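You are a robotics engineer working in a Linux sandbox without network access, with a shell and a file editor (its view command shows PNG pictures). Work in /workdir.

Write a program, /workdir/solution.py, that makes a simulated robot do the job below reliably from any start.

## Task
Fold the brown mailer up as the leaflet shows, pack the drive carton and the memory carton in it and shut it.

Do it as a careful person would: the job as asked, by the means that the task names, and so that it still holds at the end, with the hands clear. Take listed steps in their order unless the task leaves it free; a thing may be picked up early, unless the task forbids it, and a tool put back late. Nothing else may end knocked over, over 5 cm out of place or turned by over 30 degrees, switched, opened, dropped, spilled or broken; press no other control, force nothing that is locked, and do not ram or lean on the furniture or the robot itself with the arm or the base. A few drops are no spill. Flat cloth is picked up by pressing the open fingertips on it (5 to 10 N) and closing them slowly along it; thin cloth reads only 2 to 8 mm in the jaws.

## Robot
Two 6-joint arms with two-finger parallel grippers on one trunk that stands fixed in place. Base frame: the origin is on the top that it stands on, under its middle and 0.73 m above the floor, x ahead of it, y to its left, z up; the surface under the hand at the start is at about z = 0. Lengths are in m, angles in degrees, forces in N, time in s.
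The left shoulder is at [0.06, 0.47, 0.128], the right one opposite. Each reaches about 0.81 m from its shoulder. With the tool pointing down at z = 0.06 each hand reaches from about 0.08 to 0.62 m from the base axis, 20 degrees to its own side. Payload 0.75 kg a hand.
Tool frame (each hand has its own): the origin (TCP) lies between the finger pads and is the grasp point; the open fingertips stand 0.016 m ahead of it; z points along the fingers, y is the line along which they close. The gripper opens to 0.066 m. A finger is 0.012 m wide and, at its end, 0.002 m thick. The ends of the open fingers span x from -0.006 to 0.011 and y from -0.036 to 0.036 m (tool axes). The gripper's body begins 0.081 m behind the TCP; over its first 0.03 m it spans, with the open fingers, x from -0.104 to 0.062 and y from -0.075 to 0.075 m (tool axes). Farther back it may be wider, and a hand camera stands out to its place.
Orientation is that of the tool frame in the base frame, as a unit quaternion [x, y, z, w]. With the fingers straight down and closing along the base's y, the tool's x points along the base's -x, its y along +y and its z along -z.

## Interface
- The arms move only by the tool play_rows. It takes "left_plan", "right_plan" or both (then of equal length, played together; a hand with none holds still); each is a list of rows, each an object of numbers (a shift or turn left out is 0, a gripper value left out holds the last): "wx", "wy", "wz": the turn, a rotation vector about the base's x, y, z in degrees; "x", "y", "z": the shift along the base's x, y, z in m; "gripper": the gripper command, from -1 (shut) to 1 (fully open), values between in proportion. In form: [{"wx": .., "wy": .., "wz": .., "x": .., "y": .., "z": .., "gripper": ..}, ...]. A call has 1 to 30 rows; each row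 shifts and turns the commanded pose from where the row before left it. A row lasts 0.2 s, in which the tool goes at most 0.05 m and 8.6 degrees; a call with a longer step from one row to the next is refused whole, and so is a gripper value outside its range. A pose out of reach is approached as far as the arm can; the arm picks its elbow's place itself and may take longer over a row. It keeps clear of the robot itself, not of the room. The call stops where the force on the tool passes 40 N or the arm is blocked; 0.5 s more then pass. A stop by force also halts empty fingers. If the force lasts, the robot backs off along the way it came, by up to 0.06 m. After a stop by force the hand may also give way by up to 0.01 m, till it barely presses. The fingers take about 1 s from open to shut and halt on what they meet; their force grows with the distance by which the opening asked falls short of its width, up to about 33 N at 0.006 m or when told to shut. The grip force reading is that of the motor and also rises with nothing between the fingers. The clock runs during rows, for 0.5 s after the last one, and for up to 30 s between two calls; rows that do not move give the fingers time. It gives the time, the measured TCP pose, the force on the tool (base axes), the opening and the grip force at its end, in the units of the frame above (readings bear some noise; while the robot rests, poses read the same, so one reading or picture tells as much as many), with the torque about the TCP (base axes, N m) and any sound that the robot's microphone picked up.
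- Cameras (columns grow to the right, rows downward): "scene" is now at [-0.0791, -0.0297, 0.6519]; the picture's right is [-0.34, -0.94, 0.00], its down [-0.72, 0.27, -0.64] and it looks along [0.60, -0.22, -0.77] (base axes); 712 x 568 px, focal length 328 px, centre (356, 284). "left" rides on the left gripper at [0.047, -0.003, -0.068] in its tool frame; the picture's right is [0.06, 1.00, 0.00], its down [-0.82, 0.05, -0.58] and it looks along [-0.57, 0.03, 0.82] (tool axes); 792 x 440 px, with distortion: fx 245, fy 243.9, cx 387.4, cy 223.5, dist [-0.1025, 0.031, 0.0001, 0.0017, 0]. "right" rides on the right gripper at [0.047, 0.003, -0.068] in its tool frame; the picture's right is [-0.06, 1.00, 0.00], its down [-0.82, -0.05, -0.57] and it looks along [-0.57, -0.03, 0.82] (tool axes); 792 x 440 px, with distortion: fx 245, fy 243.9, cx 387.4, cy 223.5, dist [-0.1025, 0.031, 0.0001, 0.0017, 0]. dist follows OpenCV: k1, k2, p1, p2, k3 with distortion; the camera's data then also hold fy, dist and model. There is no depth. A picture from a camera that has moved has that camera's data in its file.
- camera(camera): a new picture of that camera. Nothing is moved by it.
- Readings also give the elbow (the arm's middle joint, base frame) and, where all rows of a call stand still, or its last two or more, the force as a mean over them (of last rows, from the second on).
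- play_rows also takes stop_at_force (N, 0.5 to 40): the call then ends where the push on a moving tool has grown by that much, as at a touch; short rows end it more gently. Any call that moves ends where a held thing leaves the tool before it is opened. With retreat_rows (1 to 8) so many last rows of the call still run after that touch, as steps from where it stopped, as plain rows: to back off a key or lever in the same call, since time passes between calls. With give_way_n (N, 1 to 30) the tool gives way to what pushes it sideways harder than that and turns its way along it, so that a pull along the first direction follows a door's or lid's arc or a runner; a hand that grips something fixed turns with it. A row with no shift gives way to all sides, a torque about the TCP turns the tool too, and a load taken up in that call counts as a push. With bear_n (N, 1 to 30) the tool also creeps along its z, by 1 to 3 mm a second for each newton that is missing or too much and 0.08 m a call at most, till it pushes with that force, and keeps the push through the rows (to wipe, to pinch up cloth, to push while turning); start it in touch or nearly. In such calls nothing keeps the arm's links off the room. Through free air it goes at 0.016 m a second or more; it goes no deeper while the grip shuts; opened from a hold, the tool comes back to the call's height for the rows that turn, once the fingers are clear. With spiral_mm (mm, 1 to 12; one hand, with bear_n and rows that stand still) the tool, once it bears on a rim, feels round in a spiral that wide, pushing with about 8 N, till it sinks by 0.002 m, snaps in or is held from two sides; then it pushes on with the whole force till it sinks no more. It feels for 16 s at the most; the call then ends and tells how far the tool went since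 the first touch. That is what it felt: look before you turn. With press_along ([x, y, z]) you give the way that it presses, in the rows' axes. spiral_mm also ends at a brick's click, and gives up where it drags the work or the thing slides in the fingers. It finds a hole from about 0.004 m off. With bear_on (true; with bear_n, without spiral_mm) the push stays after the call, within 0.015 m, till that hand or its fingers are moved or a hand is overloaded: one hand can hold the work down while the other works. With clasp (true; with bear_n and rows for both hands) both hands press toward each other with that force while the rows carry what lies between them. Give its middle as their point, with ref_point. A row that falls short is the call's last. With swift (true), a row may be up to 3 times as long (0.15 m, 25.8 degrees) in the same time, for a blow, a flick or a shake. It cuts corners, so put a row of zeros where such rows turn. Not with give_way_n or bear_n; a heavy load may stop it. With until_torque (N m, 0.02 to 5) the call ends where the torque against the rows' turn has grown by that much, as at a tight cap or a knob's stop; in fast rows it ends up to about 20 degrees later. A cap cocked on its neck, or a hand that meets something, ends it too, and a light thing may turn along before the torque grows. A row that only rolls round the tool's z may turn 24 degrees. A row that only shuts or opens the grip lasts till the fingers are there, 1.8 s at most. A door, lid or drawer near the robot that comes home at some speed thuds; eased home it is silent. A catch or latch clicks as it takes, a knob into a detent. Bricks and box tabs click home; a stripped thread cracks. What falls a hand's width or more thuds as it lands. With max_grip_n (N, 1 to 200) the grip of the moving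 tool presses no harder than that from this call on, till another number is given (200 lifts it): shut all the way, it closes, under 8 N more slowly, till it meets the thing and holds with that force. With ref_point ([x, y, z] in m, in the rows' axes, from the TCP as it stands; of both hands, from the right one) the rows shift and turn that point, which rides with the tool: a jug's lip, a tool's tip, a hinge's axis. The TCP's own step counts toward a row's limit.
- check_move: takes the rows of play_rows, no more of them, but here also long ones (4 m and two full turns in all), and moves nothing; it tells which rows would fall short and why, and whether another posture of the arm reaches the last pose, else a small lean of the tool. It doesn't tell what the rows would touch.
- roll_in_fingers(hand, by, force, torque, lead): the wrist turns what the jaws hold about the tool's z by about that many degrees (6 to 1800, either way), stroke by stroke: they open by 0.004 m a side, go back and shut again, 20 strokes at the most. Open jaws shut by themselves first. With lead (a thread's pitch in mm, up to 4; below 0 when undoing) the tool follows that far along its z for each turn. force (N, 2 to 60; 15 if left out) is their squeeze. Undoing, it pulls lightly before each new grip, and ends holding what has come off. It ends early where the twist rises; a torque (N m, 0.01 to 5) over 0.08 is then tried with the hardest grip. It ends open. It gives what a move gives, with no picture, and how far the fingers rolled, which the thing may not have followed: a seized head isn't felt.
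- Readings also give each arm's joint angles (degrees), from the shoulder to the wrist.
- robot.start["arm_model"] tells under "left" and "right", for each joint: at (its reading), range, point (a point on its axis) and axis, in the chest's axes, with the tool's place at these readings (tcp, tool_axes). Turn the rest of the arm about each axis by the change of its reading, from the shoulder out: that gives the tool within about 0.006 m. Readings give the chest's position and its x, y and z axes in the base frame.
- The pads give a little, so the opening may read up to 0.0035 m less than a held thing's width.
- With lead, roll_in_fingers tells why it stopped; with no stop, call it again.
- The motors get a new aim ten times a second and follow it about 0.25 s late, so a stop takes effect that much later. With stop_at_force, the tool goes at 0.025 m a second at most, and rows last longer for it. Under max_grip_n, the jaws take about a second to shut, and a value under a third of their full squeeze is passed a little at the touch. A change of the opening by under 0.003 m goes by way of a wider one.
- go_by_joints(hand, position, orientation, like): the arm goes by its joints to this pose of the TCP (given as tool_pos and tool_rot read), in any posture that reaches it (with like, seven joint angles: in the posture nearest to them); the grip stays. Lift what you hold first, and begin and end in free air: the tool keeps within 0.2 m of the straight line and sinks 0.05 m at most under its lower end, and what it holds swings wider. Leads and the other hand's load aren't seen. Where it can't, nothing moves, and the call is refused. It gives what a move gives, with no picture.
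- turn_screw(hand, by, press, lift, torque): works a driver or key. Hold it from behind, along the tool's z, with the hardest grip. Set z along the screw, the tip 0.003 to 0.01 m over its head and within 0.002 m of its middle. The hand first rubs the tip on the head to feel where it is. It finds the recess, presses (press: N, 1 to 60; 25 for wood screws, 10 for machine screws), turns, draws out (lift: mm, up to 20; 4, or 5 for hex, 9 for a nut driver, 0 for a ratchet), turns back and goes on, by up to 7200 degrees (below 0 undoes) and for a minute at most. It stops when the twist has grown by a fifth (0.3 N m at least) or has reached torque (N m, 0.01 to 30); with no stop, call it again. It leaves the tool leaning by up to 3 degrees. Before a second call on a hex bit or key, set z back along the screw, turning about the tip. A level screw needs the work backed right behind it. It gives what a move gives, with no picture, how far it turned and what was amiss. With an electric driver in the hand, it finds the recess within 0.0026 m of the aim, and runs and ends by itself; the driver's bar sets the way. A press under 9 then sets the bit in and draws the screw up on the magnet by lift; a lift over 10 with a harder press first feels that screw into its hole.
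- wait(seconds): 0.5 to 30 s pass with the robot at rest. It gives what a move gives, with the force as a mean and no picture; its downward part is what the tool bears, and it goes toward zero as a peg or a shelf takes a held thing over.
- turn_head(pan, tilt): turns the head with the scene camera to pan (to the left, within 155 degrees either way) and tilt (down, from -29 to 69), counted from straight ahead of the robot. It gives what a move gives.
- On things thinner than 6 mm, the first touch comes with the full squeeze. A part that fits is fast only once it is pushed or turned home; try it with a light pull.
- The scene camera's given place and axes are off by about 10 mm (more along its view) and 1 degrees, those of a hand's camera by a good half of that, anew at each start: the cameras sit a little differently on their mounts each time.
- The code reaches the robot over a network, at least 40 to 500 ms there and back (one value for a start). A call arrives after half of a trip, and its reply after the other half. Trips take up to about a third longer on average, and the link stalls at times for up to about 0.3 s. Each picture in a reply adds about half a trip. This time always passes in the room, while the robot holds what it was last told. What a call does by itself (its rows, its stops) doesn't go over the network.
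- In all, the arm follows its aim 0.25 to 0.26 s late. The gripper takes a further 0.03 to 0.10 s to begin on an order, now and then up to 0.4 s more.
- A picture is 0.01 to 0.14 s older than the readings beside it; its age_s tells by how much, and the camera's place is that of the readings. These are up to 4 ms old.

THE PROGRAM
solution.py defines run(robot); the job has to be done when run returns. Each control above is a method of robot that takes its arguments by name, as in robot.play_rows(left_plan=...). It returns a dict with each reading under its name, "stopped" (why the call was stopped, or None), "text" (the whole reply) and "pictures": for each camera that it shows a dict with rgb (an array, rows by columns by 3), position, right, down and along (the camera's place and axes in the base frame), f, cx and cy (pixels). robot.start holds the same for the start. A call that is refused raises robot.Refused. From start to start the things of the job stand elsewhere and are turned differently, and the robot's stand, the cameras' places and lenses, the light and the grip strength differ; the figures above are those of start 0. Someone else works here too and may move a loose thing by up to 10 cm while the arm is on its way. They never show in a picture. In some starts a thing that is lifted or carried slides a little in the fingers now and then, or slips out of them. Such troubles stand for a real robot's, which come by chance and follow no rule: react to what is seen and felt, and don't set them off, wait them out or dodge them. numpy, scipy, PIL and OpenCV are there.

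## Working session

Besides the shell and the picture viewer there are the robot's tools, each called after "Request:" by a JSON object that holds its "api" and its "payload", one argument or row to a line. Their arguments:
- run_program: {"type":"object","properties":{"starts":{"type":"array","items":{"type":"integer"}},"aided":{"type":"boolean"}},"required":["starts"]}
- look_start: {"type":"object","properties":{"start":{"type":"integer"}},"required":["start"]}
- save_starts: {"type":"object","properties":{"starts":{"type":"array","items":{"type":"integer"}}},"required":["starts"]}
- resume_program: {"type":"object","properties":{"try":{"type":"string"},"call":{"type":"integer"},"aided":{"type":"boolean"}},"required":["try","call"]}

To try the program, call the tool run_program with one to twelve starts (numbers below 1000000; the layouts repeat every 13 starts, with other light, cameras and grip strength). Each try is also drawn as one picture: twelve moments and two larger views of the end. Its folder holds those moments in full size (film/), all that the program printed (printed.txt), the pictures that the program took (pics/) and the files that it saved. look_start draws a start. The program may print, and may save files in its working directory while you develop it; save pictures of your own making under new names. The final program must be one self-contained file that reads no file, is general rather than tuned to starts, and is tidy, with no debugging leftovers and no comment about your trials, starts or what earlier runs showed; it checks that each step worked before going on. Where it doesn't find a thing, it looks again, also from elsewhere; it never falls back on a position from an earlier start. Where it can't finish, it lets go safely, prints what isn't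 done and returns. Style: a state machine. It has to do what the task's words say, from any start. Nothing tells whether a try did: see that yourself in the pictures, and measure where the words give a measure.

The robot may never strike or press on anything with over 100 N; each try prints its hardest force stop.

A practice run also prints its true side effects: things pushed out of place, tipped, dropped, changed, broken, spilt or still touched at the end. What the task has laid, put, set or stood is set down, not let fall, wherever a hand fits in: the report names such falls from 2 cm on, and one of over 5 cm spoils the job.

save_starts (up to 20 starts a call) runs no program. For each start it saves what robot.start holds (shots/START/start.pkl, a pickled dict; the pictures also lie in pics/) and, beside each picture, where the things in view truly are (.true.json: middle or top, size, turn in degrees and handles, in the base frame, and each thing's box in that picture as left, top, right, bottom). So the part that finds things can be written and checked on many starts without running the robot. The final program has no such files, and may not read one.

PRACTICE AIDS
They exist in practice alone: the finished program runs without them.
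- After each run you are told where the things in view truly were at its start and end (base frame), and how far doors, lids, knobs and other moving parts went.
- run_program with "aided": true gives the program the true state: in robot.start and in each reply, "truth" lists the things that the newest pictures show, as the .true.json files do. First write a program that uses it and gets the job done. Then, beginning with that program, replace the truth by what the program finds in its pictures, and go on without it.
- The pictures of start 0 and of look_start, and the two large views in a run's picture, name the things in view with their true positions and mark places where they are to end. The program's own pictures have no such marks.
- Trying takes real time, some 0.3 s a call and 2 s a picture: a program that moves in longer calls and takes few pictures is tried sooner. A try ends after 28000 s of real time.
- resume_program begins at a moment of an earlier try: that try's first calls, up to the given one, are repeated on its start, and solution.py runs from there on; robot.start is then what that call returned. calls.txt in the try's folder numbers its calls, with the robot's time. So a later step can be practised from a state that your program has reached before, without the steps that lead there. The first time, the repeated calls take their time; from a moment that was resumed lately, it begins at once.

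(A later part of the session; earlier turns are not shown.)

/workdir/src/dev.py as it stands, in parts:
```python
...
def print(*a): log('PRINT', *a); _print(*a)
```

Request:
{"api": "run_program", "payload": {
  "starts": [124,125,126,127,128,129,130,131,132,133]
}}

```text
start 124: the program ran to its end; ended at 685 s after 322 calls; force stops 0; side effects: none; picture: runs/107_start124/film.png
truly, at the start (base frame, m): brown mailer middle [0.337, 0.013, 0.002], turned 102.0 degrees; drive carton middle [0.237, -0.361, 0.013], turned -138.0 degrees; brown mailer inside top [0.333, 0.012, 0.003], turned 102.0 degrees; memory carton middle [0.305, -0.435, 0.013], turned -138.0 degrees; order tray middle [0.271, -0.398, 0.006], turned -138.0 degrees; brown mailer right inner wall middle [0.297, 0.208, 0.002], turned to 0.0 degrees (shut 90.0, open 0.0); brown mailer left inner wall middle [0.377, -0.182, 0.002], turned to 0.0 degrees (shut 90.0, open 0.0); brown mailer left wall top middle [0.37, -0.149, 0.002], turned to 0.0 degrees (shut 90.0, open 0.0); brown mailer right wall top middle [0.304, 0.174, 0.002], turned to 0.0 degrees (shut 90.0, open 0.0); brown mailer left back ear middle [0.274, -0.124, 0.002], turned to 0.0 degrees (shut 90.0, open 0.0); brown mailer right front ear middle [0.4, 0.15, 0.002], turned to -0.0 degrees (shut 90.0, open 0.0); brown mailer left outer wall middle [0.363, -0.114, 0.002], turned to -0.0 degrees (shut 90.0, open 0.0); brown mailer left lid wing middle [0.182, -0.131, 0.002], turned to 0.0 degrees (shut 90.0, open 0.0); brown mailer right outer wall middle [0.311, 0.14, 0.002], turned to -0.0 degrees (shut 90.0, open 0.0); brown mailer left front ear middle [0.448, -0.088, 0.002], turned to -0.0 degrees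 (shut 90.0, open 0.0); brown mailer right back ear middle [0.225, 0.114, 0.002], turned to 0.0 degrees (shut 90.0, open 0.0)
truly, at the end (base frame, m): brown mailer middle [0.26, 0.005, 0.002], turned 80.0 degrees; brown mailer right wall top middle [0.275, 0.099, 0.065], turned to 80.3 degrees (shut 90.0, open 0.0); order tray middle [0.271, -0.398, 0.006], turned -138.0 degrees; brown mailer right outer wall middle [0.276, 0.102, 0.033], turned to 89.6 degrees (shut 90.0, open 0.0); brown mailer left wall top middle [0.244, -0.089, 0.065], turned to 81.1 degrees (shut 90.0, open 0.0); brown mailer right inner wall middle [0.275, 0.095, 0.035], turned to 99.0 degrees (shut 90.0, open 0.0); brown mailer right front ear middle [0.311, 0.093, 0.035], turned to 89.6 degrees (shut 90.0, open 0.0); brown mailer left front ear middle [0.28, -0.095, 0.035], turned to 89.7 degrees (shut 90.0, open 0.0); brown mailer left outer wall middle [0.243, -0.092, 0.033], turned to 89.6 degrees (shut 90.0, open 0.0); brown mailer left inner wall middle [0.244, -0.085, 0.035], turned to 98.2 degrees (shut 90.0, open 0.0); brown mailer lid middle [0.254, 0.006, 0.062], turned to 95.6 degrees (shut 90.0, open 0.0); brown mailer back wall middle [0.2, 0.015, 0.033], turned to 86.7 degrees (shut 90.0, open 0.0); brown mailer tuck flap middle [0.313, -0.004, 0.032], turned to 83.3 degrees (shut 90.0, open 0.0); brown mailer front wall middle [0.321, -0.005, 0.033], turned to 83.4 degrees (shut 90.0, open 0.0)
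truly, parts that move: brown mailer right inner wall turns from 90 (shut) to 0 (open) degrees: 0 at the start, 0 to 110 on the way, 99 at the end; brown mailer left inner wall turns from 90 (shut) to 0 (open) degrees: 0 at the start, 0 to 110.6 on the way, 98.2 at the end; brown mailer left wall top turns from 90 (shut) to 0 (open) degrees: 0 at the start, 0 to 98.9 on the way, 81.1 at the end; brown mailer right wall top turns from 90 (shut) to 0 (open) degrees: 0 at the start, 0 to 88.7 on the way, 80.3 at the end; brown mailer left back ear turns from 90 (shut) to 0 (open) degrees: 0 at the start, 0 to 146.5 on the way, 89.5 at the end; brown mailer right front ear turns from 90 (shut) to 0 (open) degrees: -0 at the start, -0 to 148.2 on the way, 89.6 at the end; brown mailer left outer wall turns from 90 (shut) to 0 (open) degrees: -0 at the start, -3.8 to 90.4 on the way, 89.6 at the end; brown mailer left lid wing turns from 90 (shut) to 0 (open) degrees: 0 at the start, -2.5 to 91.7 on the way, 89 at the end
The mailer is folded, packed and shut.

start 125: the program ran to its end; ended at 701 s after 323 calls; force stops 0; side effects: none; picture: runs/107_start125/film.png
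truly, at the start (base frame, m): brown mailer middle [0.331, 0.002, 0.002], turned 82.0 degrees; drive carton middle [0.315, -0.391, 0.013], turned 81.0 degrees; brown mailer inside top [0.327, 0.003, 0.003], turned 82.0 degrees; memory carton middle [0.216, -0.375, 0.013], turned 81.0 degrees; brown mailer back wall middle [0.241, 0.014, 0.002], turned to -0.0 degrees (shut 90.0, open 0.0); brown mailer left back ear middle [0.226, -0.106, 0.002], turned to 0.0 degrees (shut 90.0, open 0.0); brown mailer front wall middle [0.42, -0.01, 0.002], turned to 0.0 degrees (shut 90.0, open 0.0); brown mailer left outer wall middle [0.313, -0.127, 0.002], turned to -0.0 degrees (shut 90.0, open 0.0); brown mailer right back ear middle [0.259, 0.134, 0.002], turned to 0.0 degrees (shut 90.0, open 0.0); brown mailer right outer wall middle [0.348, 0.131, 0.002], turned to -0.0 degrees (shut 90.0, open 0.0); brown mailer lid middle [0.153, 0.026, 0.002], turned to -0.0 degrees (shut 90.0, open 0.0); brown mailer left wall top middle [0.309, -0.161, 0.002], turned to 0.0 degrees (shut 90.0, open 0.0); brown mailer left front ear middle [0.403, -0.13, 0.002], turned to -0.0 degrees (shut 90.0, open 0.0); brown mailer left lid wing middle [0.138, -0.083, 0.002], turned to 0.0 degrees (shut 90.0, open 0.0); brown mailer right wall top middle [0.353, 0.166, 0.002], turned to 0.0 degrees (shut 90.0, open 0.0); brown mailer right front ear middle [0.435, 0.11, 0.002], turned to -0.0 degrees (shut 90.0, open 0.0)
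truly, at the end (base frame, m): brown mailer middle [0.249, 0.004, 0.002], turned 77.0 degrees; order tray middle [0.265, -0.383, 0.006], turned 81.0 degrees; brown mailer right wall top middle [0.269, 0.097, 0.065], turned to 80.7 degrees (shut 90.0, open 0.0); brown mailer right outer wall middle [0.27, 0.1, 0.033], turned to 89.6 degrees (shut 90.0, open 0.0); brown mailer right inner wall middle [0.269, 0.093, 0.035], turned to 98.5 degrees (shut 90.0, open 0.0); brown mailer left wall top middle [0.228, -0.089, 0.065], turned to 82.6 degrees (shut 90.0, open 0.0); brown mailer right front ear middle [0.305, 0.089, 0.035], turned to 89.6 degrees (shut 90.0, open 0.0); brown mailer left front ear middle [0.264, -0.097, 0.035], turned to 89.8 degrees (shut 90.0, open 0.0); brown mailer left outer wall middle [0.227, -0.092, 0.033], turned to 89.6 degrees (shut 90.0, open 0.0); brown mailer left inner wall middle [0.229, -0.085, 0.034], turned to 96.7 degrees (shut 90.0, open 0.0); brown mailer lid middle [0.245, 0.005, 0.062], turned to 94.0 degrees (shut 90.0, open 0.0); brown mailer back wall middle [0.19, 0.017, 0.033], turned to 88.3 degrees (shut 90.0, open 0.0); brown mailer front wall middle [0.31, -0.01, 0.033], turned to 83.4 degrees (shut 90.0, open 0.0); brown mailer tuck flap middle [0.302, -0.008, 0.032], turned to 85.1 degrees (shut 90.0, open 0.0)
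truly, parts that move: brown mailer back wall turns from 90 (shut) to 0 (open) degrees: -0 at the start, -0 to 126.5 on the way, 88.3 at the end; brown mailer left back ear turns from 90 (shut) to 0 (open) degrees: 0 at the start, 0 to 150.9 on the way, 89.5 at the end; brown mailer front wall turns from 90 (shut) to 0 (open) degrees: 0 at the start, 0 to 89.8 on the way, 83.4 at the end; brown mailer left outer wall turns from 90 (shut) to 0 (open) degrees: -0 at the start, -1.4 to 90.4 on the way, 89.6 at the end; brown mailer right back ear turns from 90 (shut) to 0 (open) degrees: 0 at the start, 0 to 169.4 on the way, 89.5 at the end; brown mailer right outer wall turns from 90 (shut) to 0 (open) degrees: -0 at the start, -5.7 to 90.4 on the way, 89.6 at the end; brown mailer lid turns from 90 (shut) to 0 (open) degrees: -0 at the start, -5.8 to 94 on the way, 94 at the end; brown mailer left wall top turns from 90 (shut) to 0 (open) degrees: 0 at the start, 0 to 98.9 on the way, 82.6 at the end
The mailer is folded, packed and shut.

start 126: the program ran to its end; ended at 782 s after 327 calls; force stops 0; side effects: none; picture: runs/107_start126/film.png
truly, at the start (base frame, m): brown mailer middle [0.237, 0.065, 0.002], turned 115.0 degrees; drive carton middle [0.278, -0.294, 0.013], turned 156.0 degrees; brown mailer inside top [0.233, 0.064, 0.003], turned 115.0 degrees; memory carton middle [0.237, -0.386, 0.013], turned 156.0 degrees; brown mailer left outer wall middle [0.291, -0.053, 0.002], turned to -0.0 degrees (shut 90.0, open 0.0); brown mailer left front ear middle [0.368, -0.008, 0.002], turned to -0.0 degrees (shut 90.0, open 0.0); brown mailer front wall middle [0.319, 0.103, 0.002], turned to 0.0 degrees (shut 90.0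, open 0.0); brown mailer left wall top middle [0.305, -0.085, 0.002], turned to 0.0 degrees (shut 90.0, open 0.0); brown mailer left back ear middle [0.206, -0.082, 0.002], turned to 0.0 degrees (shut 90.0, open 0.0); brown mailer left inner wall middle [0.32, -0.116, 0.002], turned to 0.0 degrees (shut 90.0, open 0.0); brown mailer back wall middle [0.154, 0.028, 0.002], turned to -0.0 degrees (shut 90.0, open 0.0); brown mailer right front ear middle [0.267, 0.213, 0.002], turned to -0.0 degrees (shut 90.0, open 0.0); brown mailer right outer wall middle [0.182, 0.183, 0.002], turned to -0.0 degrees (shut 90.0, open 0.0); brown mailer left lid wing middle [0.119, -0.11, 0.002], turned to 0.0 degrees (shut 90.0, open 0.0); brown mailer lid middle [0.073, -0.01, 0.002], turned to -0.0 degrees (shut 90.0, open 0.0); order tray middle [0.257, -0.34, 0.006], turned 156.0 degrees
truly, at the end (base frame, m): brown mailer middle [0.253, -0.001, 0.002], turned 75.0 degrees; order tray middle [0.257, -0.34, 0.006], turned 156.0 degrees; brown mailer right wall top middle [0.277, 0.091, 0.065], turned to 79.2 degrees (shut 90.0, open 0.0); brown mailer left wall top middle [0.228, -0.093, 0.065], turned to 79.9 degrees (shut 90.0, open 0.0); brown mailer left front ear middle [0.263, -0.102, 0.035], turned to 89.9 degrees (shut 90.0, open 0.0); brown mailer right outer wall middle [0.278, 0.094, 0.033], turned to 89.6 degrees (shut 90.0, open 0.0); brown mailer right inner wall middle [0.276, 0.087, 0.035], turned to 100.1 degrees (shut 90.0, open 0.0); brown mailer left outer wall middle [0.227, -0.096, 0.033], turned to 89.6 degrees (shut 90.0, open 0.0); brown mailer right front ear middle [0.313, 0.081, 0.035], turned to 89.8 degrees (shut 90.0, open 0.0); brown mailer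 left inner wall middle [0.229, -0.09, 0.035], turned to 99.4 degrees (shut 90.0, open 0.0); brown mailer lid middle [0.249, 0.0, 0.062], turned to 94.1 degrees (shut 90.0, open 0.0); brown mailer front wall middle [0.313, -0.018, 0.033], turned to 83.2 degrees (shut 90.0, open 0.0); brown mailer tuck flap middle [0.306, -0.015, 0.032], turned to 85.0 degrees (shut 90.0, open 0.0); brown mailer back wall middle [0.195, 0.014, 0.033], turned to 88.2 degrees (shut 90.0, open 0.0)
truly, parts that move: brown mailer left outer wall turns from 90 (shut) to 0 (open) degrees: -0 at the start, -1.4 to 90.4 on the way, 89.6 at the end; brown mailer left front ear turns from 90 (shut) to 0 (open) degrees: -0 at the start, -1.3 to 166.2 on the way, 89.9 at the end; brown mailer front wall turns from 90 (shut) to 0 (open) degrees: 0 at the start, 0 to 89.8 on the way, 83.2 at the end; brown mailer left wall top turns from 90 (shut) to 0 (open) degrees: 0 at the start, 0 to 98.7 on the way, 79.9 at the end; brown mailer left back ear turns from 90 (shut) to 0 (open) degrees: 0 at the start, 0 to 154 on the way, 89.5 at the end; brown mailer left inner wall turns from 90 (shut) to 0 (open) degrees: 0 at the start, 0 to 111.9 on the way, 99.4 at the end; brown mailer back wall turns from 90 (shut) to 0 (open) degrees: -0 at the start, -0 to 127.8 on the way, 88.2 at the end; brown mailer right front ear turns from 90 (shut) to 0 (open) degrees: -0 at the start, -0 to 152.9 on the way, 89.8 at the end
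The mailer is folded, packed and shut.

start 127: the program ran to its end; ended at 720 s after 317 calls; force stops 0; side effects: none; picture: runs/107_start127/film.png
truly, at the start (base frame, m): brown mailer middle [0.331, 0.054, 0.002], turned 88.0 degrees; drive carton middle [0.141, -0.302, 0.013], turned -94.0 degrees; brown mailer inside top [0.327, 0.054, 0.003], turned 88.0 degrees; memory carton middle [0.24, -0.309, 0.013], turned -94.0 degrees; brown mailer front wall middle [0.422, 0.05, 0.002], turned to -0.0 degrees (shut 90.0, open 0.0); brown mailer back wall middle [0.241, 0.058, 0.002], turned to -0.0 degrees (shut 90.0, open 0.0); brown mailer right outer wall middle [0.337, 0.184, 0.002], turned to -0.0 degrees (shut 90.0, open 0.0); brown mailer right front ear middle [0.426, 0.171, 0.002], turned to -0.0 degrees (shut 90.0, open 0.0); brown mailer left outer wall middle [0.326, -0.076, 0.002], turned to -0.0 degrees (shut 90.0, open 0.0); brown mailer left front ear middle [0.415, -0.071, 0.002], turned to -0.0 degrees (shut 90.0, open 0.0); brown mailer right back ear middle [0.248, 0.179, 0.002], turned to 0.0 degrees (shut 90.0, open 0.0); brown mailer right wall top middle [0.339, 0.219, 0.002], turned to 0.0 degrees (shut 90.0, open 0.0); brown mailer left back ear middle [0.237, -0.063, 0.002], turned to 0.0 degrees (shut 90.0, open 0.0); brown mailer left wall top middle [0.324, -0.111, 0.002], turned to 0.0 degrees (shut 90.0, open 0.0); brown mailer right inner wall middle [0.34, 0.253, 0.002], turned to 0.0 degrees (shut 90.0, open 0.0); brown mailer lid middle [0.152, 0.062, 0.002], turned to -0.0 degrees (shut 90.0, open 0.0)
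truly, at the end (base frame, m): brown mailer middle [0.243, 0.007, 0.002], turned 79.0 degrees; order tray middle [0.19, -0.306, 0.006], turned -94.0 degrees; brown mailer right wall top middle [0.262, 0.1, 0.065], turned to 79.7 degrees (shut 90.0, open 0.0); brown mailer right outer wall middle [0.263, 0.104, 0.033], turned to 89.6 degrees (shut 90.0, open 0.0); brown mailer right inner wall middle [0.261, 0.097, 0.035], turned to 99.5 degrees (shut 90.0, open 0.0); brown mailer left wall top middle [0.224, -0.086, 0.065], turned to 80.2 degrees (shut 90.0, open 0.0); brown mailer right front ear middle [0.298, 0.093, 0.035], turned to 89.8 degrees (shut 90.0, open 0.0); brown mailer left front ear middle [0.26, -0.093, 0.035], turned to 89.8 degrees (shut 90.0, open 0.0); brown mailer left outer wall middle [0.223, -0.089, 0.033], turned to 89.6 degrees (shut 90.0, open 0.0); brown mailer left inner wall middle [0.225, -0.083, 0.035], turned to 99.1 degrees (shut 90.0, open 0.0); brown mailer lid middle [0.239, 0.008, 0.062], turned to 94.8 degrees (shut 90.0, open 0.0); brown mailer back wall middle [0.184, 0.019, 0.033], turned to 87.5 degrees (shut 90.0, open 0.0); brown mailer front wall middle [0.304, -0.005, 0.033], turned to 83.2 degrees (shut 90.0, open 0.0); brown mailer tuck flap middle [0.296, -0.004, 0.032], turned to 84.2 degrees (shut 90.0, open 0.0)
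truly, parts that move: brown mailer front wall turns from 90 (shut) to 0 (open) degrees: -0 at the start, -0 to 89.2 on the way, 83.2 at the end; brown mailer back wall turns from 90 (shut) to 0 (open) degrees: -0 at the start, -0 to 127.7 on the way, 87.5 at the end; brown mailer right outer wall turns from 90 (shut) to 0 (open) degrees: -0 at the start, -7.2 to 90.5 on the way, 89.6 at the end; brown mailer right front ear turns from 90 (shut) to 0 (open) degrees: -0 at the start, -0 to 148.2 on the way, 89.8 at the end; brown mailer left outer wall turns from 90 (shut) to 0 (open) degrees: -0 at the start, -1.5 to 90.4 on the way, 89.6 at the end; brown mailer left front ear turns from 90 (shut) to 0 (open) degrees: -0 at the start, -5 to 164.1 on the way, 89.8 at the end; brown mailer right back ear turns from 90 (shut) to 0 (open) degrees: 0 at the start, 0 to 172 on the way, 89.5 at the end; brown mailer right wall top turns from 90 (shut) to 0 (open) degrees: 0 at the start, 0 to 89.2 on the way, 79.7 at the end
The mailer is folded, packed and shut.

start 128: the program ran to its end; ended at 776 s after 314 calls; force stops 0; side effects: none; picture: runs/107_start128/film.png
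truly, at the start (base frame, m): brown mailer middle [0.255, 0.075, 0.002], turned 70.0 degrees; drive carton middle [0.23, -0.284, 0.013], turned -150.0 degrees; brown mailer inside top [0.251, 0.076, 0.003], turned 70.0 degrees; memory carton middle [0.28, -0.371, 0.013], turned -150.0 degrees; brown mailer front wall middle [0.34, 0.044, 0.002], turned to 0.0 degrees (shut 90.0, open 0.0); brown mailer left front ear middle [0.297, -0.07, 0.002], turned to -0.0 degrees (shut 90.0, open 0.0); brown mailer right front ear middle [0.381, 0.158, 0.002], turned to -0.0 degrees (shut 90.0, open 0.0); brown mailer left outer wall middle [0.21, -0.047, 0.002], turned to -0.0 degrees (shut 90.0, open 0.0); brown mailer right outer wall middle [0.3, 0.197, 0.002], turned to -0.0 degrees (shut 90.0, open 0.0); brown mailer back wall middle [0.17, 0.106, 0.002], turned to -0.0 degrees (shut 90.0, open 0.0); brown mailer left wall top middle [0.198, -0.08, 0.002], turned to 0.0 degrees (shut 90.0, open 0.0); brown mailer right wall top middle [0.312, 0.23, 0.002], turned to 0.0 degrees (shut 90.0, open 0.0); order tray middle [0.255, -0.328, 0.006], turned -150.0 degrees; brown mailer left inner wall middle [0.186, -0.112, 0.002], turned to 0.0 degrees (shut 90.0, open 0.0); brown mailer left back ear middle [0.129, -0.008, 0.002], turned to 0.0 degrees (shut 90.0, open 0.0); brown mailer right inner wall middle [0.324, 0.262, 0.002], turned to 0.0 degrees (shut 90.0, open 0.0)
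truly, at the end (base frame, m): brown mailer middle [0.247, 0.006, 0.002], turned 77.0 degrees; order tray middle [0.255, -0.328, 0.006], turned -150.0 degrees; brown mailer right wall top middle [0.268, 0.099, 0.065], turned to 79.0 degrees (shut 90.0, open 0.0); brown mailer left wall top middle [0.226, -0.087, 0.065], turned to 81.6 degrees (shut 90.0, open 0.0); brown mailer right outer wall middle [0.269, 0.102, 0.033], turned to 89.6 degrees (shut 90.0, open 0.0); brown mailer right inner wall middle [0.268, 0.095, 0.035], turned to 100.2 degrees (shut 90.0, open 0.0); brown mailer left front ear middle [0.261, -0.095, 0.035], turned to 89.9 degrees (shut 90.0, open 0.0); brown mailer right front ear middle [0.304, 0.091, 0.035], turned to 89.8 degrees (shut 90.0, open 0.0); brown mailer left outer wall middle [0.225, -0.09, 0.033], turned to 89.6 degrees (shut 90.0, open 0.0); brown mailer left inner wall middle [0.227, -0.083, 0.035], turned to 97.7 degrees (shut 90.0, open 0.0); brown mailer lid middle [0.243, 0.007, 0.062], turned to 94.3 degrees (shut 90.0, open 0.0); brown mailer front wall middle [0.308, -0.008, 0.033], turned to 83.3 degrees (shut 90.0, open 0.0); brown mailer tuck flap middle [0.3, -0.006, 0.032], turned to 84.8 degrees (shut 90.0, open 0.0); brown mailer back wall middle [0.188, 0.02, 0.033], turned to 88.0 degrees (shut 90.0, open 0.0)
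truly, parts that move: brown mailer front wall turns from 90 (shut) to 0 (open) degrees: 0 at the start, 0 to 91.1 on the way, 83.3 at the end; brown mailer left front ear turns from 90 (shut) to 0 (open) degrees: -0 at the start, -3.4 to 164.5 on the way, 89.9 at the end; brown mailer right front ear turns from 90 (shut) to 0 (open) degrees: -0 at the start, -0 to 157.5 on the way, 89.8 at the end; brown mailer left outer wall turns from 90 (shut) to 0 (open) degrees: -0 at the start, -1.8 to 90.4 on the way, 89.6 at the end; brown mailer right outer wall turns from 90 (shut) to 0 (open) degrees: -0 at the start, -3.9 to 91 on the way, 89.6 at the end; brown mailer back wall turns from 90 (shut) to 0 (open) degrees: -0 at the start, -0 to 128.5 on the way, 88 at the end; brown mailer left wall top turns from 90 (shut) to 0 (open) degrees: 0 at the start, 0 to 98.7 on the way, 81.6 at the end; brown mailer right wall top turns from 90 (shut) to 0 (open) degrees: 0 at the start, 0 to 87.3 on the way, 79 at the end
The mailer is folded, packed and shut.

start 129: the program ran to its end; ended at 691 s after 310 calls; force stops 0; side effects: none; picture: runs/107_start129/film.png
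truly, at the start (base frame, m): brown mailer middle [0.215, 0.014, 0.002], turned 103.0 degrees; drive carton middle [0.262, -0.32, 0.013], turned 93.0 degrees; brown mailer inside top [0.211, 0.013, 0.003], turned 103.0 degrees; memory carton middle [0.162, -0.324, 0.013], turned 93.0 degrees; order tray middle [0.212, -0.322, 0.006], turned 93.0 degrees; brown mailer left inner wall middle [0.261, -0.179, 0.002], turned to 0.0 degrees (shut 90.0, open 0.0); brown mailer left wall top middle [0.253, -0.146, 0.002], turned to 0.0 degrees (shut 90.0, open 0.0); brown mailer left outer wall middle [0.245, -0.112, 0.002], turned to -0.0 degrees (shut 90.0, open 0.0); brown mailer left back ear middle [0.156, -0.124, 0.002], turned to 0.0 degrees (shut 90.0, open 0.0); brown mailer left front ear middle [0.33, -0.083, 0.002], turned to -0.0 degrees (shut 90.0, open 0.0); brown mailer right front ear middle [0.274, 0.153, 0.002], turned to -0.0 degrees (shut 90.0, open 0.0); brown mailer left lid wing middle [0.065, -0.134, 0.002], turned to 0.0 degrees (shut 90.0, open 0.0); brown mailer right inner wall middle [0.17, 0.208, 0.002], turned to 0.0 degrees (shut 90.0, open 0.0)
truly, at the end (base frame, m): brown mailer middle [0.251, 0.005, 0.002], turned 78.0 degrees; order tray middle [0.212, -0.322, 0.006], turned 93.0 degrees; brown mailer right wall top middle [0.271, 0.098, 0.065], turned to 80.2 degrees (shut 90.0, open 0.0); brown mailer left wall top middle [0.231, -0.088, 0.065], turned to 80.3 degrees (shut 90.0, open 0.0); brown mailer right outer wall middle [0.271, 0.102, 0.033], turned to 89.6 degrees (shut 90.0, open 0.0); brown mailer right inner wall middle [0.27, 0.095, 0.035], turned to 99.1 degrees (shut 90.0, open 0.0); brown mailer left front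 ear middle [0.267, -0.095, 0.035], turned to 89.8 degrees (shut 90.0, open 0.0); brown mailer right front ear middle [0.306, 0.091, 0.035], turned to 89.8 degrees (shut 90.0, open 0.0); brown mailer left outer wall middle [0.231, -0.091, 0.033], turned to 89.6 degrees (shut 90.0, open 0.0); brown mailer left inner wall middle [0.232, -0.084, 0.035], turned to 99.0 degrees (shut 90.0, open 0.0); brown mailer lid middle [0.247, 0.006, 0.062], turned to 94.4 degrees (shut 90.0, open 0.0); brown mailer front wall middle [0.312, -0.008, 0.033], turned to 83.3 degrees (shut 90.0, open 0.0); brown mailer tuck flap middle [0.305, -0.006, 0.032], turned to 84.6 degrees (shut 90.0, open 0.0); brown mailer back wall middle [0.192, 0.018, 0.033], turned to 87.9 degrees (shut 90.0, open 0.0)
truly, parts that move: brown mailer left inner wall turns from 90 (shut) to 0 (open) degrees: 0 at the start, 0 to 110.9 on the way, 99 at the end; brown mailer left wall top turns from 90 (shut) to 0 (open) degrees: 0 at the start, 0 to 99.5 on the way, 80.3 at the end; brown mailer left outer wall turns from 90 (shut) to 0 (open) degrees: -0 at the start, -2.2 to 90.4 on the way, 89.6 at the end; brown mailer left back ear turns from 90 (shut) to 0 (open) degrees: 0 at the start, 0 to 150 on the way, 89.5 at the end; brown mailer left front ear turns from 90 (shut) to 0 (open) degrees: -0 at the start, -2.4 to 164.1 on the way, 89.8 at the end; brown mailer right front ear turns from 90 (shut) to 0 (open) degrees: -0 at the start, -0 to 149.7 on the way, 89.8 at the end; brown mailer left lid wing turns from 90 (shut) to 0 (open) degrees: 0 at the start, -0.9 to 92.2 on the way, 88.6 at the end; brown mailer right inner wall turns from 90 (shut) to 0 (open) degrees: 0 at the start, 0 to 109.7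 on the way, 99.1 at the end
The mailer is folded, packed and shut.

start 130: the program ran to its end; ended at 793 s after 316 calls; force stops 0; side effects: none; picture: runs/107_start130/film.png
truly, at the start (base frame, m): brown mailer middle [0.326, 0.081, 0.002], turned 98.0 degrees; drive carton middle [0.239, -0.296, 0.013], turned -128.0 degrees; brown mailer inside top [0.322, 0.081, 0.003], turned 98.0 degrees; memory carton middle [0.318, -0.357, 0.013], turned -128.0 degrees; brown mailer front wall middle [0.415, 0.095, 0.002], turned to 0.0 degrees (shut 90.0, open 0.0); brown mailer back wall middle [0.236, 0.068, 0.002], turned to -0.0 degrees (shut 90.0, open 0.0); brown mailer left outer wall middle [0.344, -0.047, 0.002], turned to -0.0 degrees (shut 90.0, open 0.0); brown mailer left front ear middle [0.431, -0.025, 0.002], turned to -0.0 degrees (shut 90.0, open 0.0); brown mailer right outer wall middle [0.307, 0.21, 0.002], turned to -0.0 degrees (shut 90.0, open 0.0); brown mailer right front ear middle [0.396, 0.214, 0.002], turned to -0.0 degrees (shut 90.0, open 0.0); brown mailer left back ear middle [0.255, -0.051, 0.002], turned to 0.0 degrees (shut 90.0, open 0.0); brown mailer left wall top middle [0.35, -0.082, 0.002], turned to 0.0 degrees (shut 90.0, open 0.0); brown mailer right back ear middle [0.22, 0.188, 0.002], turned to 0.0 degrees (shut 90.0, open 0.0); brown mailer right wall top middle [0.302, 0.245, 0.002], turned to 0.0 degrees (shut 90.0, open 0.0); brown mailer left inner wall middle [0.355, -0.116, 0.002], turned to 0.0 degrees (shut 90.0, open 0.0); brown mailer lid middle [0.148, 0.055, 0.002], turned to -0.0 degrees (shut 90.0, open 0.0)
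truly, at the end (base frame, m): brown mailer middle [0.243, -0.003, 0.002], turned 76.0 degrees; order tray middle [0.278, -0.326, 0.006], turned -128.0 degrees; brown mailer right wall top middle [0.265, 0.09, 0.065], turned to 80.4 degrees (shut 90.0, open 0.0); brown mailer left wall top middle [0.22, -0.095, 0.065], turned to 82.6 degrees (shut 90.0, open 0.0); brown mailer right outer wall middle [0.266, 0.093, 0.033], turned to 89.6 degrees (shut 90.0, open 0.0); brown mailer left front ear middle [0.256, -0.103, 0.035], turned to 89.9 degrees (shut 90.0, open 0.0); brown mailer right inner wall middle [0.264, 0.086, 0.035], turned to 98.8 degrees (shut 90.0, open 0.0); brown mailer right front ear middle [0.3, 0.081, 0.035], turned to 89.7 degrees (shut 90.0, open 0.0); brown mailer left outer wall middle [0.22, -0.098, 0.033], turned to 89.6 degrees (shut 90.0, open 0.0); brown mailer left inner wall middle [0.221, -0.091, 0.034], turned to 96.7 degrees (shut 90.0, open 0.0); brown mailer lid middle [0.241, -0.002, 0.062], turned to 92.1 degrees (shut 90.0, open 0.0); brown mailer front wall middle [0.304, -0.017, 0.033], turned to 83.4 degrees (shut 90.0, open 0.0); brown mailer tuck flap middle [0.297, -0.016, 0.032], turned to 87.2 degrees (shut 90.0, open 0.0); brown mailer back wall middle [0.185, 0.011, 0.033], turned to 90.2 degrees (shut 90.0, open 0.0)
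truly, parts that move: brown mailer front wall turns from 90 (shut) to 0 (open) degrees: 0 at the start, 0 to 88.7 on the way, 83.4 at the end; brown mailer back wall turns from 90 (shut) to 0 (open) degrees: -0 at the start, -0 to 127.4 on the way, 90.2 at the end; brown mailer left outer wall turns from 90 (shut) to 0 (open) degrees: -0 at the start, -2.8 to 90.4 on the way, 89.6 at the end; brown mailer left front ear turns from 90 (shut) to 0 (open) degrees: -0 at the start, -0 to 163.4 on the way, 89.9 at the end; brown mailer right outer wall turns from 90 (shut) to 0 (open) degrees: -0 at the start, -6.5 to 90.5 on the way, 89.6 at the end; brown mailer right front ear turns from 90 (shut) to 0 (open) degrees: -0 at the start, -0 to 150.3 on the way, 89.7 at the end; brown mailer left back ear turns from 90 (shut) to 0 (open) degrees: 0 at the start, 0 to 148.3 on the way, 89.5 at the end; brown mailer left wall top turns from 90 (shut) to 0 (open) degrees: 0 at the start, 0 to 98.8 on the way, 82.6 at the end
The mailer is folded, packed and shut.

start 131: the program ran to its end; ended at 751 s after 297 calls; force stops 0; side effects: none; picture: runs/107_start131/film.png
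truly, at the start (base frame, m): brown mailer middle [0.221, 0.018, 0.002], turned 58.0 degrees; drive carton middle [0.23, -0.295, 0.013], turned -134.0 degrees; brown mailer inside top [0.218, 0.02, 0.003], turned 58.0 degrees; memory carton middle [0.302, -0.365, 0.013], turned -134.0 degrees; order tray middle [0.266, -0.33, 0.006], turned -134.0 degrees; brown mailer right inner wall middle [0.327, 0.187, 0.002], turned to 0.0 degrees (shut 90.0, open 0.0); brown mailer left front ear middle [0.232, -0.132, 0.002], turned to -0.0 degrees (shut 90.0, open 0.0); brown mailer right wall top middle [0.309, 0.158, 0.002], turned to 0.0 degrees (shut 90.0, open 0.0); brown mailer left inner wall middle [0.115, -0.15, 0.002], turned to 0.0 degrees (shut 90.0, open 0.0); brown mailer left wall top middle [0.133, -0.121, 0.002], turned to 0.0 degrees (shut 90.0, open 0.0); brown mailer right back ear middle [0.21, 0.168, 0.002], turned to 0.0 degrees (shut 90.0, open 0.0); brown mailer right outer wall middle [0.29, 0.128, 0.002], turned to -0.0 degrees (shut 90.0, open 0.0); brown mailer left outer wall middle [0.152, -0.092, 0.002], turned to -0.0 degrees (shut 90.0, open 0.0); brown mailer front wall middle [0.298, -0.03, 0.002], turned to 0.0 degrees (shut 90.0, open 0.0); brown mailer right lid wing middle [0.127, 0.208, 0.002], turned to 0.0 degrees (shut 90.0, open 0.0); brown mailer right front ear middle [0.361, 0.074, 0.002], turned to -0.0 degrees (shut 90.0, open 0.0)
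truly, at the end (base frame, m): brown mailer middle [0.249, 0.001, 0.002], turned 77.0 degrees; order tray middle [0.269, -0.332, 0.006], turned -135.0 degrees; brown mailer right wall top middle [0.27, 0.094, 0.065], turned to 79.5 degrees (shut 90.0, open 0.0); brown mailer left wall top middle [0.228, -0.092, 0.065], turned to 81.9 degrees (shut 90.0, open 0.0); brown mailer right outer wall middle [0.271, 0.097, 0.033], turned to 89.6 degrees (shut 90.0, open 0.0); brown mailer right inner wall middle [0.269, 0.09, 0.035], turned to 99.8 degrees (shut 90.0, open 0.0); brown mailer left front ear middle [0.264, -0.1, 0.035], turned to 89.8 degrees (shut 90.0, open 0.0); brown mailer right front ear middle [0.305, 0.086, 0.035], turned to 89.6 degrees (shut 90.0, open 0.0); brown mailer left outer wall middle [0.228, -0.095, 0.033], turned to 89.6 degrees (shut 90.0, open 0.0); brown mailer left inner wall middle [0.229, -0.088, 0.035], turned to 97.4 degrees (shut 90.0, open 0.0); brown mailer lid middle [0.245, 0.002, 0.062], turned to 94.8 degrees (shut 90.0, open 0.0); brown mailer front wall middle [0.31, -0.013, 0.033], turned to 83.3 degrees (shut 90.0, open 0.0); brown mailer tuck flap middle [0.302, -0.011, 0.032], turned to 84.2 degrees (shut 90.0, open 0.0); brown mailer back wall middle [0.19, 0.014, 0.033], turned to 87.5 degrees (shut 90.0, open 0.0)
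truly, parts that move: brown mailer right inner wall turns from 90 (shut) to 0 (open) degrees: 0 at the start, 0 to 109.8 on the way, 99.8 at the end; brown mailer left front ear turns from 90 (shut) to 0 (open) degrees: -0 at the start, -0 to 163.5 on the way, 89.8 at the end; brown mailer right wall top turns from 90 (shut) to 0 (open) degrees: 0 at the start, 0 to 89.5 on the way, 79.5 at the end; brown mailer left inner wall turns from 90 (shut) to 0 (open) degrees: 0 at the start, 0 to 106 on the way, 97.4 at the end; brown mailer left wall top turns from 90 (shut) to 0 (open) degrees: 0 at the start, 0 to 99.5 on the way, 81.9 at the end; brown mailer right back ear turns from 90 (shut) to 0 (open) degrees: 0 at the start, 0 to 168.9 on the way, 89.5 at the end; brown mailer right outer wall turns from 90 (shut) to 0 (open) degrees: -0 at the start, -7.4 to 90.5 on the way, 89.6 at the end; brown mailer left outer wall turns from 90 (shut) to 0 (open) degrees: -0 at the start, -2.8 to 90.4 on the way, 89.6 at the end
The mailer is folded, packed and shut.

start 132: the program ran to its end; ended at 778 s after 376 calls; force stops 0; side effects: none; picture: runs/107_start132/film.png
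truly, at the start (base frame, m): brown mailer middle [0.324, 0.054, 0.002], turned 74.0 degrees; drive carton middle [0.316, -0.419, 0.013], turned 103.0 degrees; brown mailer inside top [0.32, 0.056, 0.003], turned 74.0 degrees; memory carton middle [0.218, -0.441, 0.013], turned 103.0 degrees; brown mailer left outer wall middle [0.288, -0.071, 0.002], turned to -0.0 degrees (shut 90.0, open 0.0); brown mailer left back ear middle [0.205, -0.038, 0.002], turned to 0.0 degrees (shut 90.0, open 0.0); brown mailer left wall top middle [0.279, -0.104, 0.002], turned to 0.0 degrees (shut 90.0, open 0.0); brown mailer back wall middle [0.236, 0.079, 0.002], turned to -0.0 degrees (shut 90.0, open 0.0); brown mailer left front ear middle [0.376, -0.086, 0.002], turned to -0.0 degrees (shut 90.0, open 0.0); brown mailer left inner wall middle [0.269, -0.137, 0.002], turned to 0.0 degrees (shut 90.0, open 0.0); brown mailer front wall middle [0.41, 0.03, 0.002], turned to 0.0 degrees (shut 90.0, open 0.0); brown mailer left lid wing middle [0.12, -0.002, 0.002], turned to 0.0 degrees (shut 90.0, open 0.0); brown mailer lid middle [0.151, 0.104, 0.002], turned to -0.0 degrees (shut 90.0, open 0.0); brown mailer right outer wall middle [0.359, 0.18, 0.002], turned to -0.0 degrees (shut 90.0, open 0.0); brown mailer right back ear middle [0.271, 0.195, 0.002], turned to 0.0 degrees (shut 90.0, open 0.0); order tray middle [0.267, -0.43, 0.006], turned 103.0 degrees
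truly, at the end (base frame, m): brown mailer middle [0.248, -0.003, 0.002], turned 74.0 degrees; brown mailer right wall top middle [0.274, 0.089, 0.065], turned to 79.8 degrees (shut 90.0, open 0.0); brown mailer left wall top middle [0.222, -0.094, 0.065], turned to 81.9 degrees (shut 90.0, open 0.0); order tray middle [0.267, -0.43, 0.006], turned 103.0 degrees; brown mailer left front ear middle [0.257, -0.104, 0.035], turned to 89.8 degrees (shut 90.0, open 0.0); brown mailer right outer wall middle [0.275, 0.092, 0.033], turned to 89.6 degrees (shut 90.0, open 0.0); brown mailer right inner wall middle [0.273, 0.085, 0.035], turned to 99.4 degrees (shut 90.0, open 0.0); brown mailer left outer wall middle [0.221, -0.098, 0.033], turned to 89.6 degrees (shut 90.0, open 0.0); brown mailer right front ear middle [0.309, 0.079, 0.035], turned to 89.8 degrees (shut 90.0, open 0.0); brown mailer left inner wall middle [0.223, -0.091, 0.034], turned to 97.3 degrees (shut 90.0, open 0.0); brown mailer left lid wing middle [0.219, -0.086, 0.039], turned to 89.0 degrees (shut 90.0, open 0.0); brown mailer front wall middle [0.308, -0.02, 0.033], turned to 83.3 degrees (shut 90.0, open 0.0); brown mailer lid middle [0.243, -0.002, 0.062], turned to 95.1 degrees (shut 90.0, open 0.0); brown mailer tuck flap middle [0.3, -0.018, 0.032], turned to 83.9 degrees (shut 90.0, open 0.0); brown mailer back wall middle [0.19, 0.014, 0.033], turned to 87.2 degrees (shut 90.0, open 0.0)
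truly, parts that move: brown mailer left outer wall turns from 90 (shut) to 0 (open) degrees: -0 at the start, -2.2 to 90.4 on the way, 89.6 at the end; brown mailer left back ear turns from 90 (shut) to 0 (open) degrees: 0 at the start, 0 to 147.1 on the way, 89.5 at the end; brown mailer left wall top turns from 90 (shut) to 0 (open) degrees: 0 at the start, 0 to 97.9 on the way, 81.9 at the end; brown mailer back wall turns from 90 (shut) to 0 (open) degrees: -0 at the start, -0 to 127 on the way, 87.2 at the end; brown mailer left front ear turns from 90 (shut) to 0 (open) degrees: -0 at the start, -1.4 to 165.8 on the way, 89.8 at the end; brown mailer left inner wall turns from 90 (shut) to 0 (open) degrees: 0 at the start, 0 to 109.7 on the way, 97.3 at the end; brown mailer front wall turns from 90 (shut) to 0 (open) degrees: 0 at the start, 0 to 89.7 on the way, 83.3 at the end; brown mailer left lid wing turns from 90 (shut) to 0 (open) degrees: 0 at the start, 0 to 94.4 on the way, 89 at the end
stow: the drive carton has slipped out
fetch: the memory carton has been moved
The mailer is folded, packed and shut.

start 133: the program ran to its end; ended at 795 s after 319 calls; force stops 0; side effects: none; picture: runs/107_start133/film.png
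truly, at the start (base frame, m): brown mailer middle [0.349, 0.031, 0.002], turned 109.0 degrees; drive carton middle [0.272, -0.437, 0.013], turned 27.0 degrees; brown mailer inside top [0.345, 0.03, 0.003], turned 109.0 degrees; memory carton middle [0.228, -0.347, 0.013], turned 27.0 degrees; brown mailer front wall middle [0.434, 0.06, 0.002], turned to 0.0 degrees (shut 90.0, open 0.0); brown mailer back wall middle [0.263, 0.002, 0.002], turned to -0.0 degrees (shut 90.0, open 0.0); brown mailer left outer wall middle [0.39, -0.092, 0.002], turned to -0.0 degrees (shut 90.0, open 0.0); brown mailer right outer wall middle [0.307, 0.154, 0.002], turned to -0.0 degrees (shut 90.0, open 0.0); brown mailer left front ear middle [0.472, -0.056, 0.002], turned to -0.0 degrees (shut 90.0, open 0.0); brown mailer right front ear middle [0.395, 0.174, 0.002], turned to -0.0 degrees (shut 90.0, open 0.0); brown mailer left back ear middle [0.303, -0.113, 0.002], turned to 0.0 degrees (shut 90.0, open 0.0); brown mailer right back ear middle [0.226, 0.117, 0.002], turned to 0.0 degrees (shut 90.0, open 0.0); brown mailer left wall top middle [0.402, -0.125, 0.002], turned to 0.0 degrees (shut 90.0, open 0.0); brown mailer right wall top middle [0.296, 0.187, 0.002], turned to 0.0 degrees (shut 90.0, open 0.0); order tray middle [0.25, -0.392, 0.006], turned 27.0 degrees; brown mailer lid middle [0.179, -0.027, 0.002], turned to -0.0 degrees (shut 90.0, open 0.0)
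truly, at the end (base frame, m): brown mailer middle [0.254, 0.004, 0.002], turned 77.0 degrees; brown mailer right wall top middle [0.275, 0.097, 0.065], turned to 81.0 degrees (shut 90.0, open 0.0); order tray middle [0.25, -0.392, 0.006], turned 27.0 degrees; brown mailer left wall top middle [0.233, -0.089, 0.065], turned to 80.8 degrees (shut 90.0, open 0.0); brown mailer right outer wall middle [0.276, 0.1, 0.033], turned to 89.6 degrees (shut 90.0, open 0.0); brown mailer right inner wall middle [0.275, 0.093, 0.035], turned to 98.3 degrees (shut 90.0, open 0.0); brown mailer left front ear middle [0.268, -0.097, 0.035], turned to 89.8 degrees (shut 90.0, open 0.0); brown mailer right front ear middle [0.311, 0.089, 0.035], turned to 89.8 degrees (shut 90.0, open 0.0); brown mailer left outer wall middle [0.232, -0.092, 0.033], turned to 89.6 degrees (shut 90.0, open 0.0); brown mailer left inner wall middle [0.234, -0.085, 0.035], turned to 98.5 degrees (shut 90.0, open 0.0); brown mailer lid middle [0.251, 0.005, 0.062], turned to 93.9 degrees (shut 90.0, open 0.0); brown mailer front wall middle [0.315, -0.01, 0.033], turned to 83.3 degrees (shut 90.0, open 0.0); brown mailer tuck flap middle [0.308, -0.008, 0.032], turned to 85.2 degrees (shut 90.0, open 0.0); brown mailer back wall middle [0.196, 0.017, 0.033], turned to 88.4 degrees (shut 90.0, open 0.0)
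truly, parts that move: brown mailer front wall turns from 90 (shut) to 0 (open) degrees: 0 at the start, 0 to 89.3 on the way, 83.3 at the end; brown mailer back wall turns from 90 (shut) to 0 (open) degrees: -0 at the start, -0 to 129.1 on the way, 88.4 at the end; brown mailer left outer wall turns from 90 (shut) to 0 (open) degrees: -0 at the start, -1.9 to 90.4 on the way, 89.6 at the end; brown mailer right outer wall turns from 90 (shut) to 0 (open) degrees: -0 at the start, -5.7 to 90.4 on the way, 89.6 at the end; brown mailer left front ear turns from 90 (shut) to 0 (open) degrees: -0 at the start, -0 to 164.4 on the way, 89.8 at the end; brown mailer right front ear turns from 90 (shut) to 0 (open) degrees: -0 at the start, -0 to 147.9 on the way, 89.8 at the end; brown mailer left back ear turns from 90 (shut) to 0 (open) degrees: 0 at the start, 0 to 151.8 on the way, 89.5 at the end; brown mailer right back ear turns from 90 (shut) to 0 (open) degrees: 0 at the start, 0 to 166.9 on the way, 89.5 at the end
The mailer is folded, packed and shut.
```

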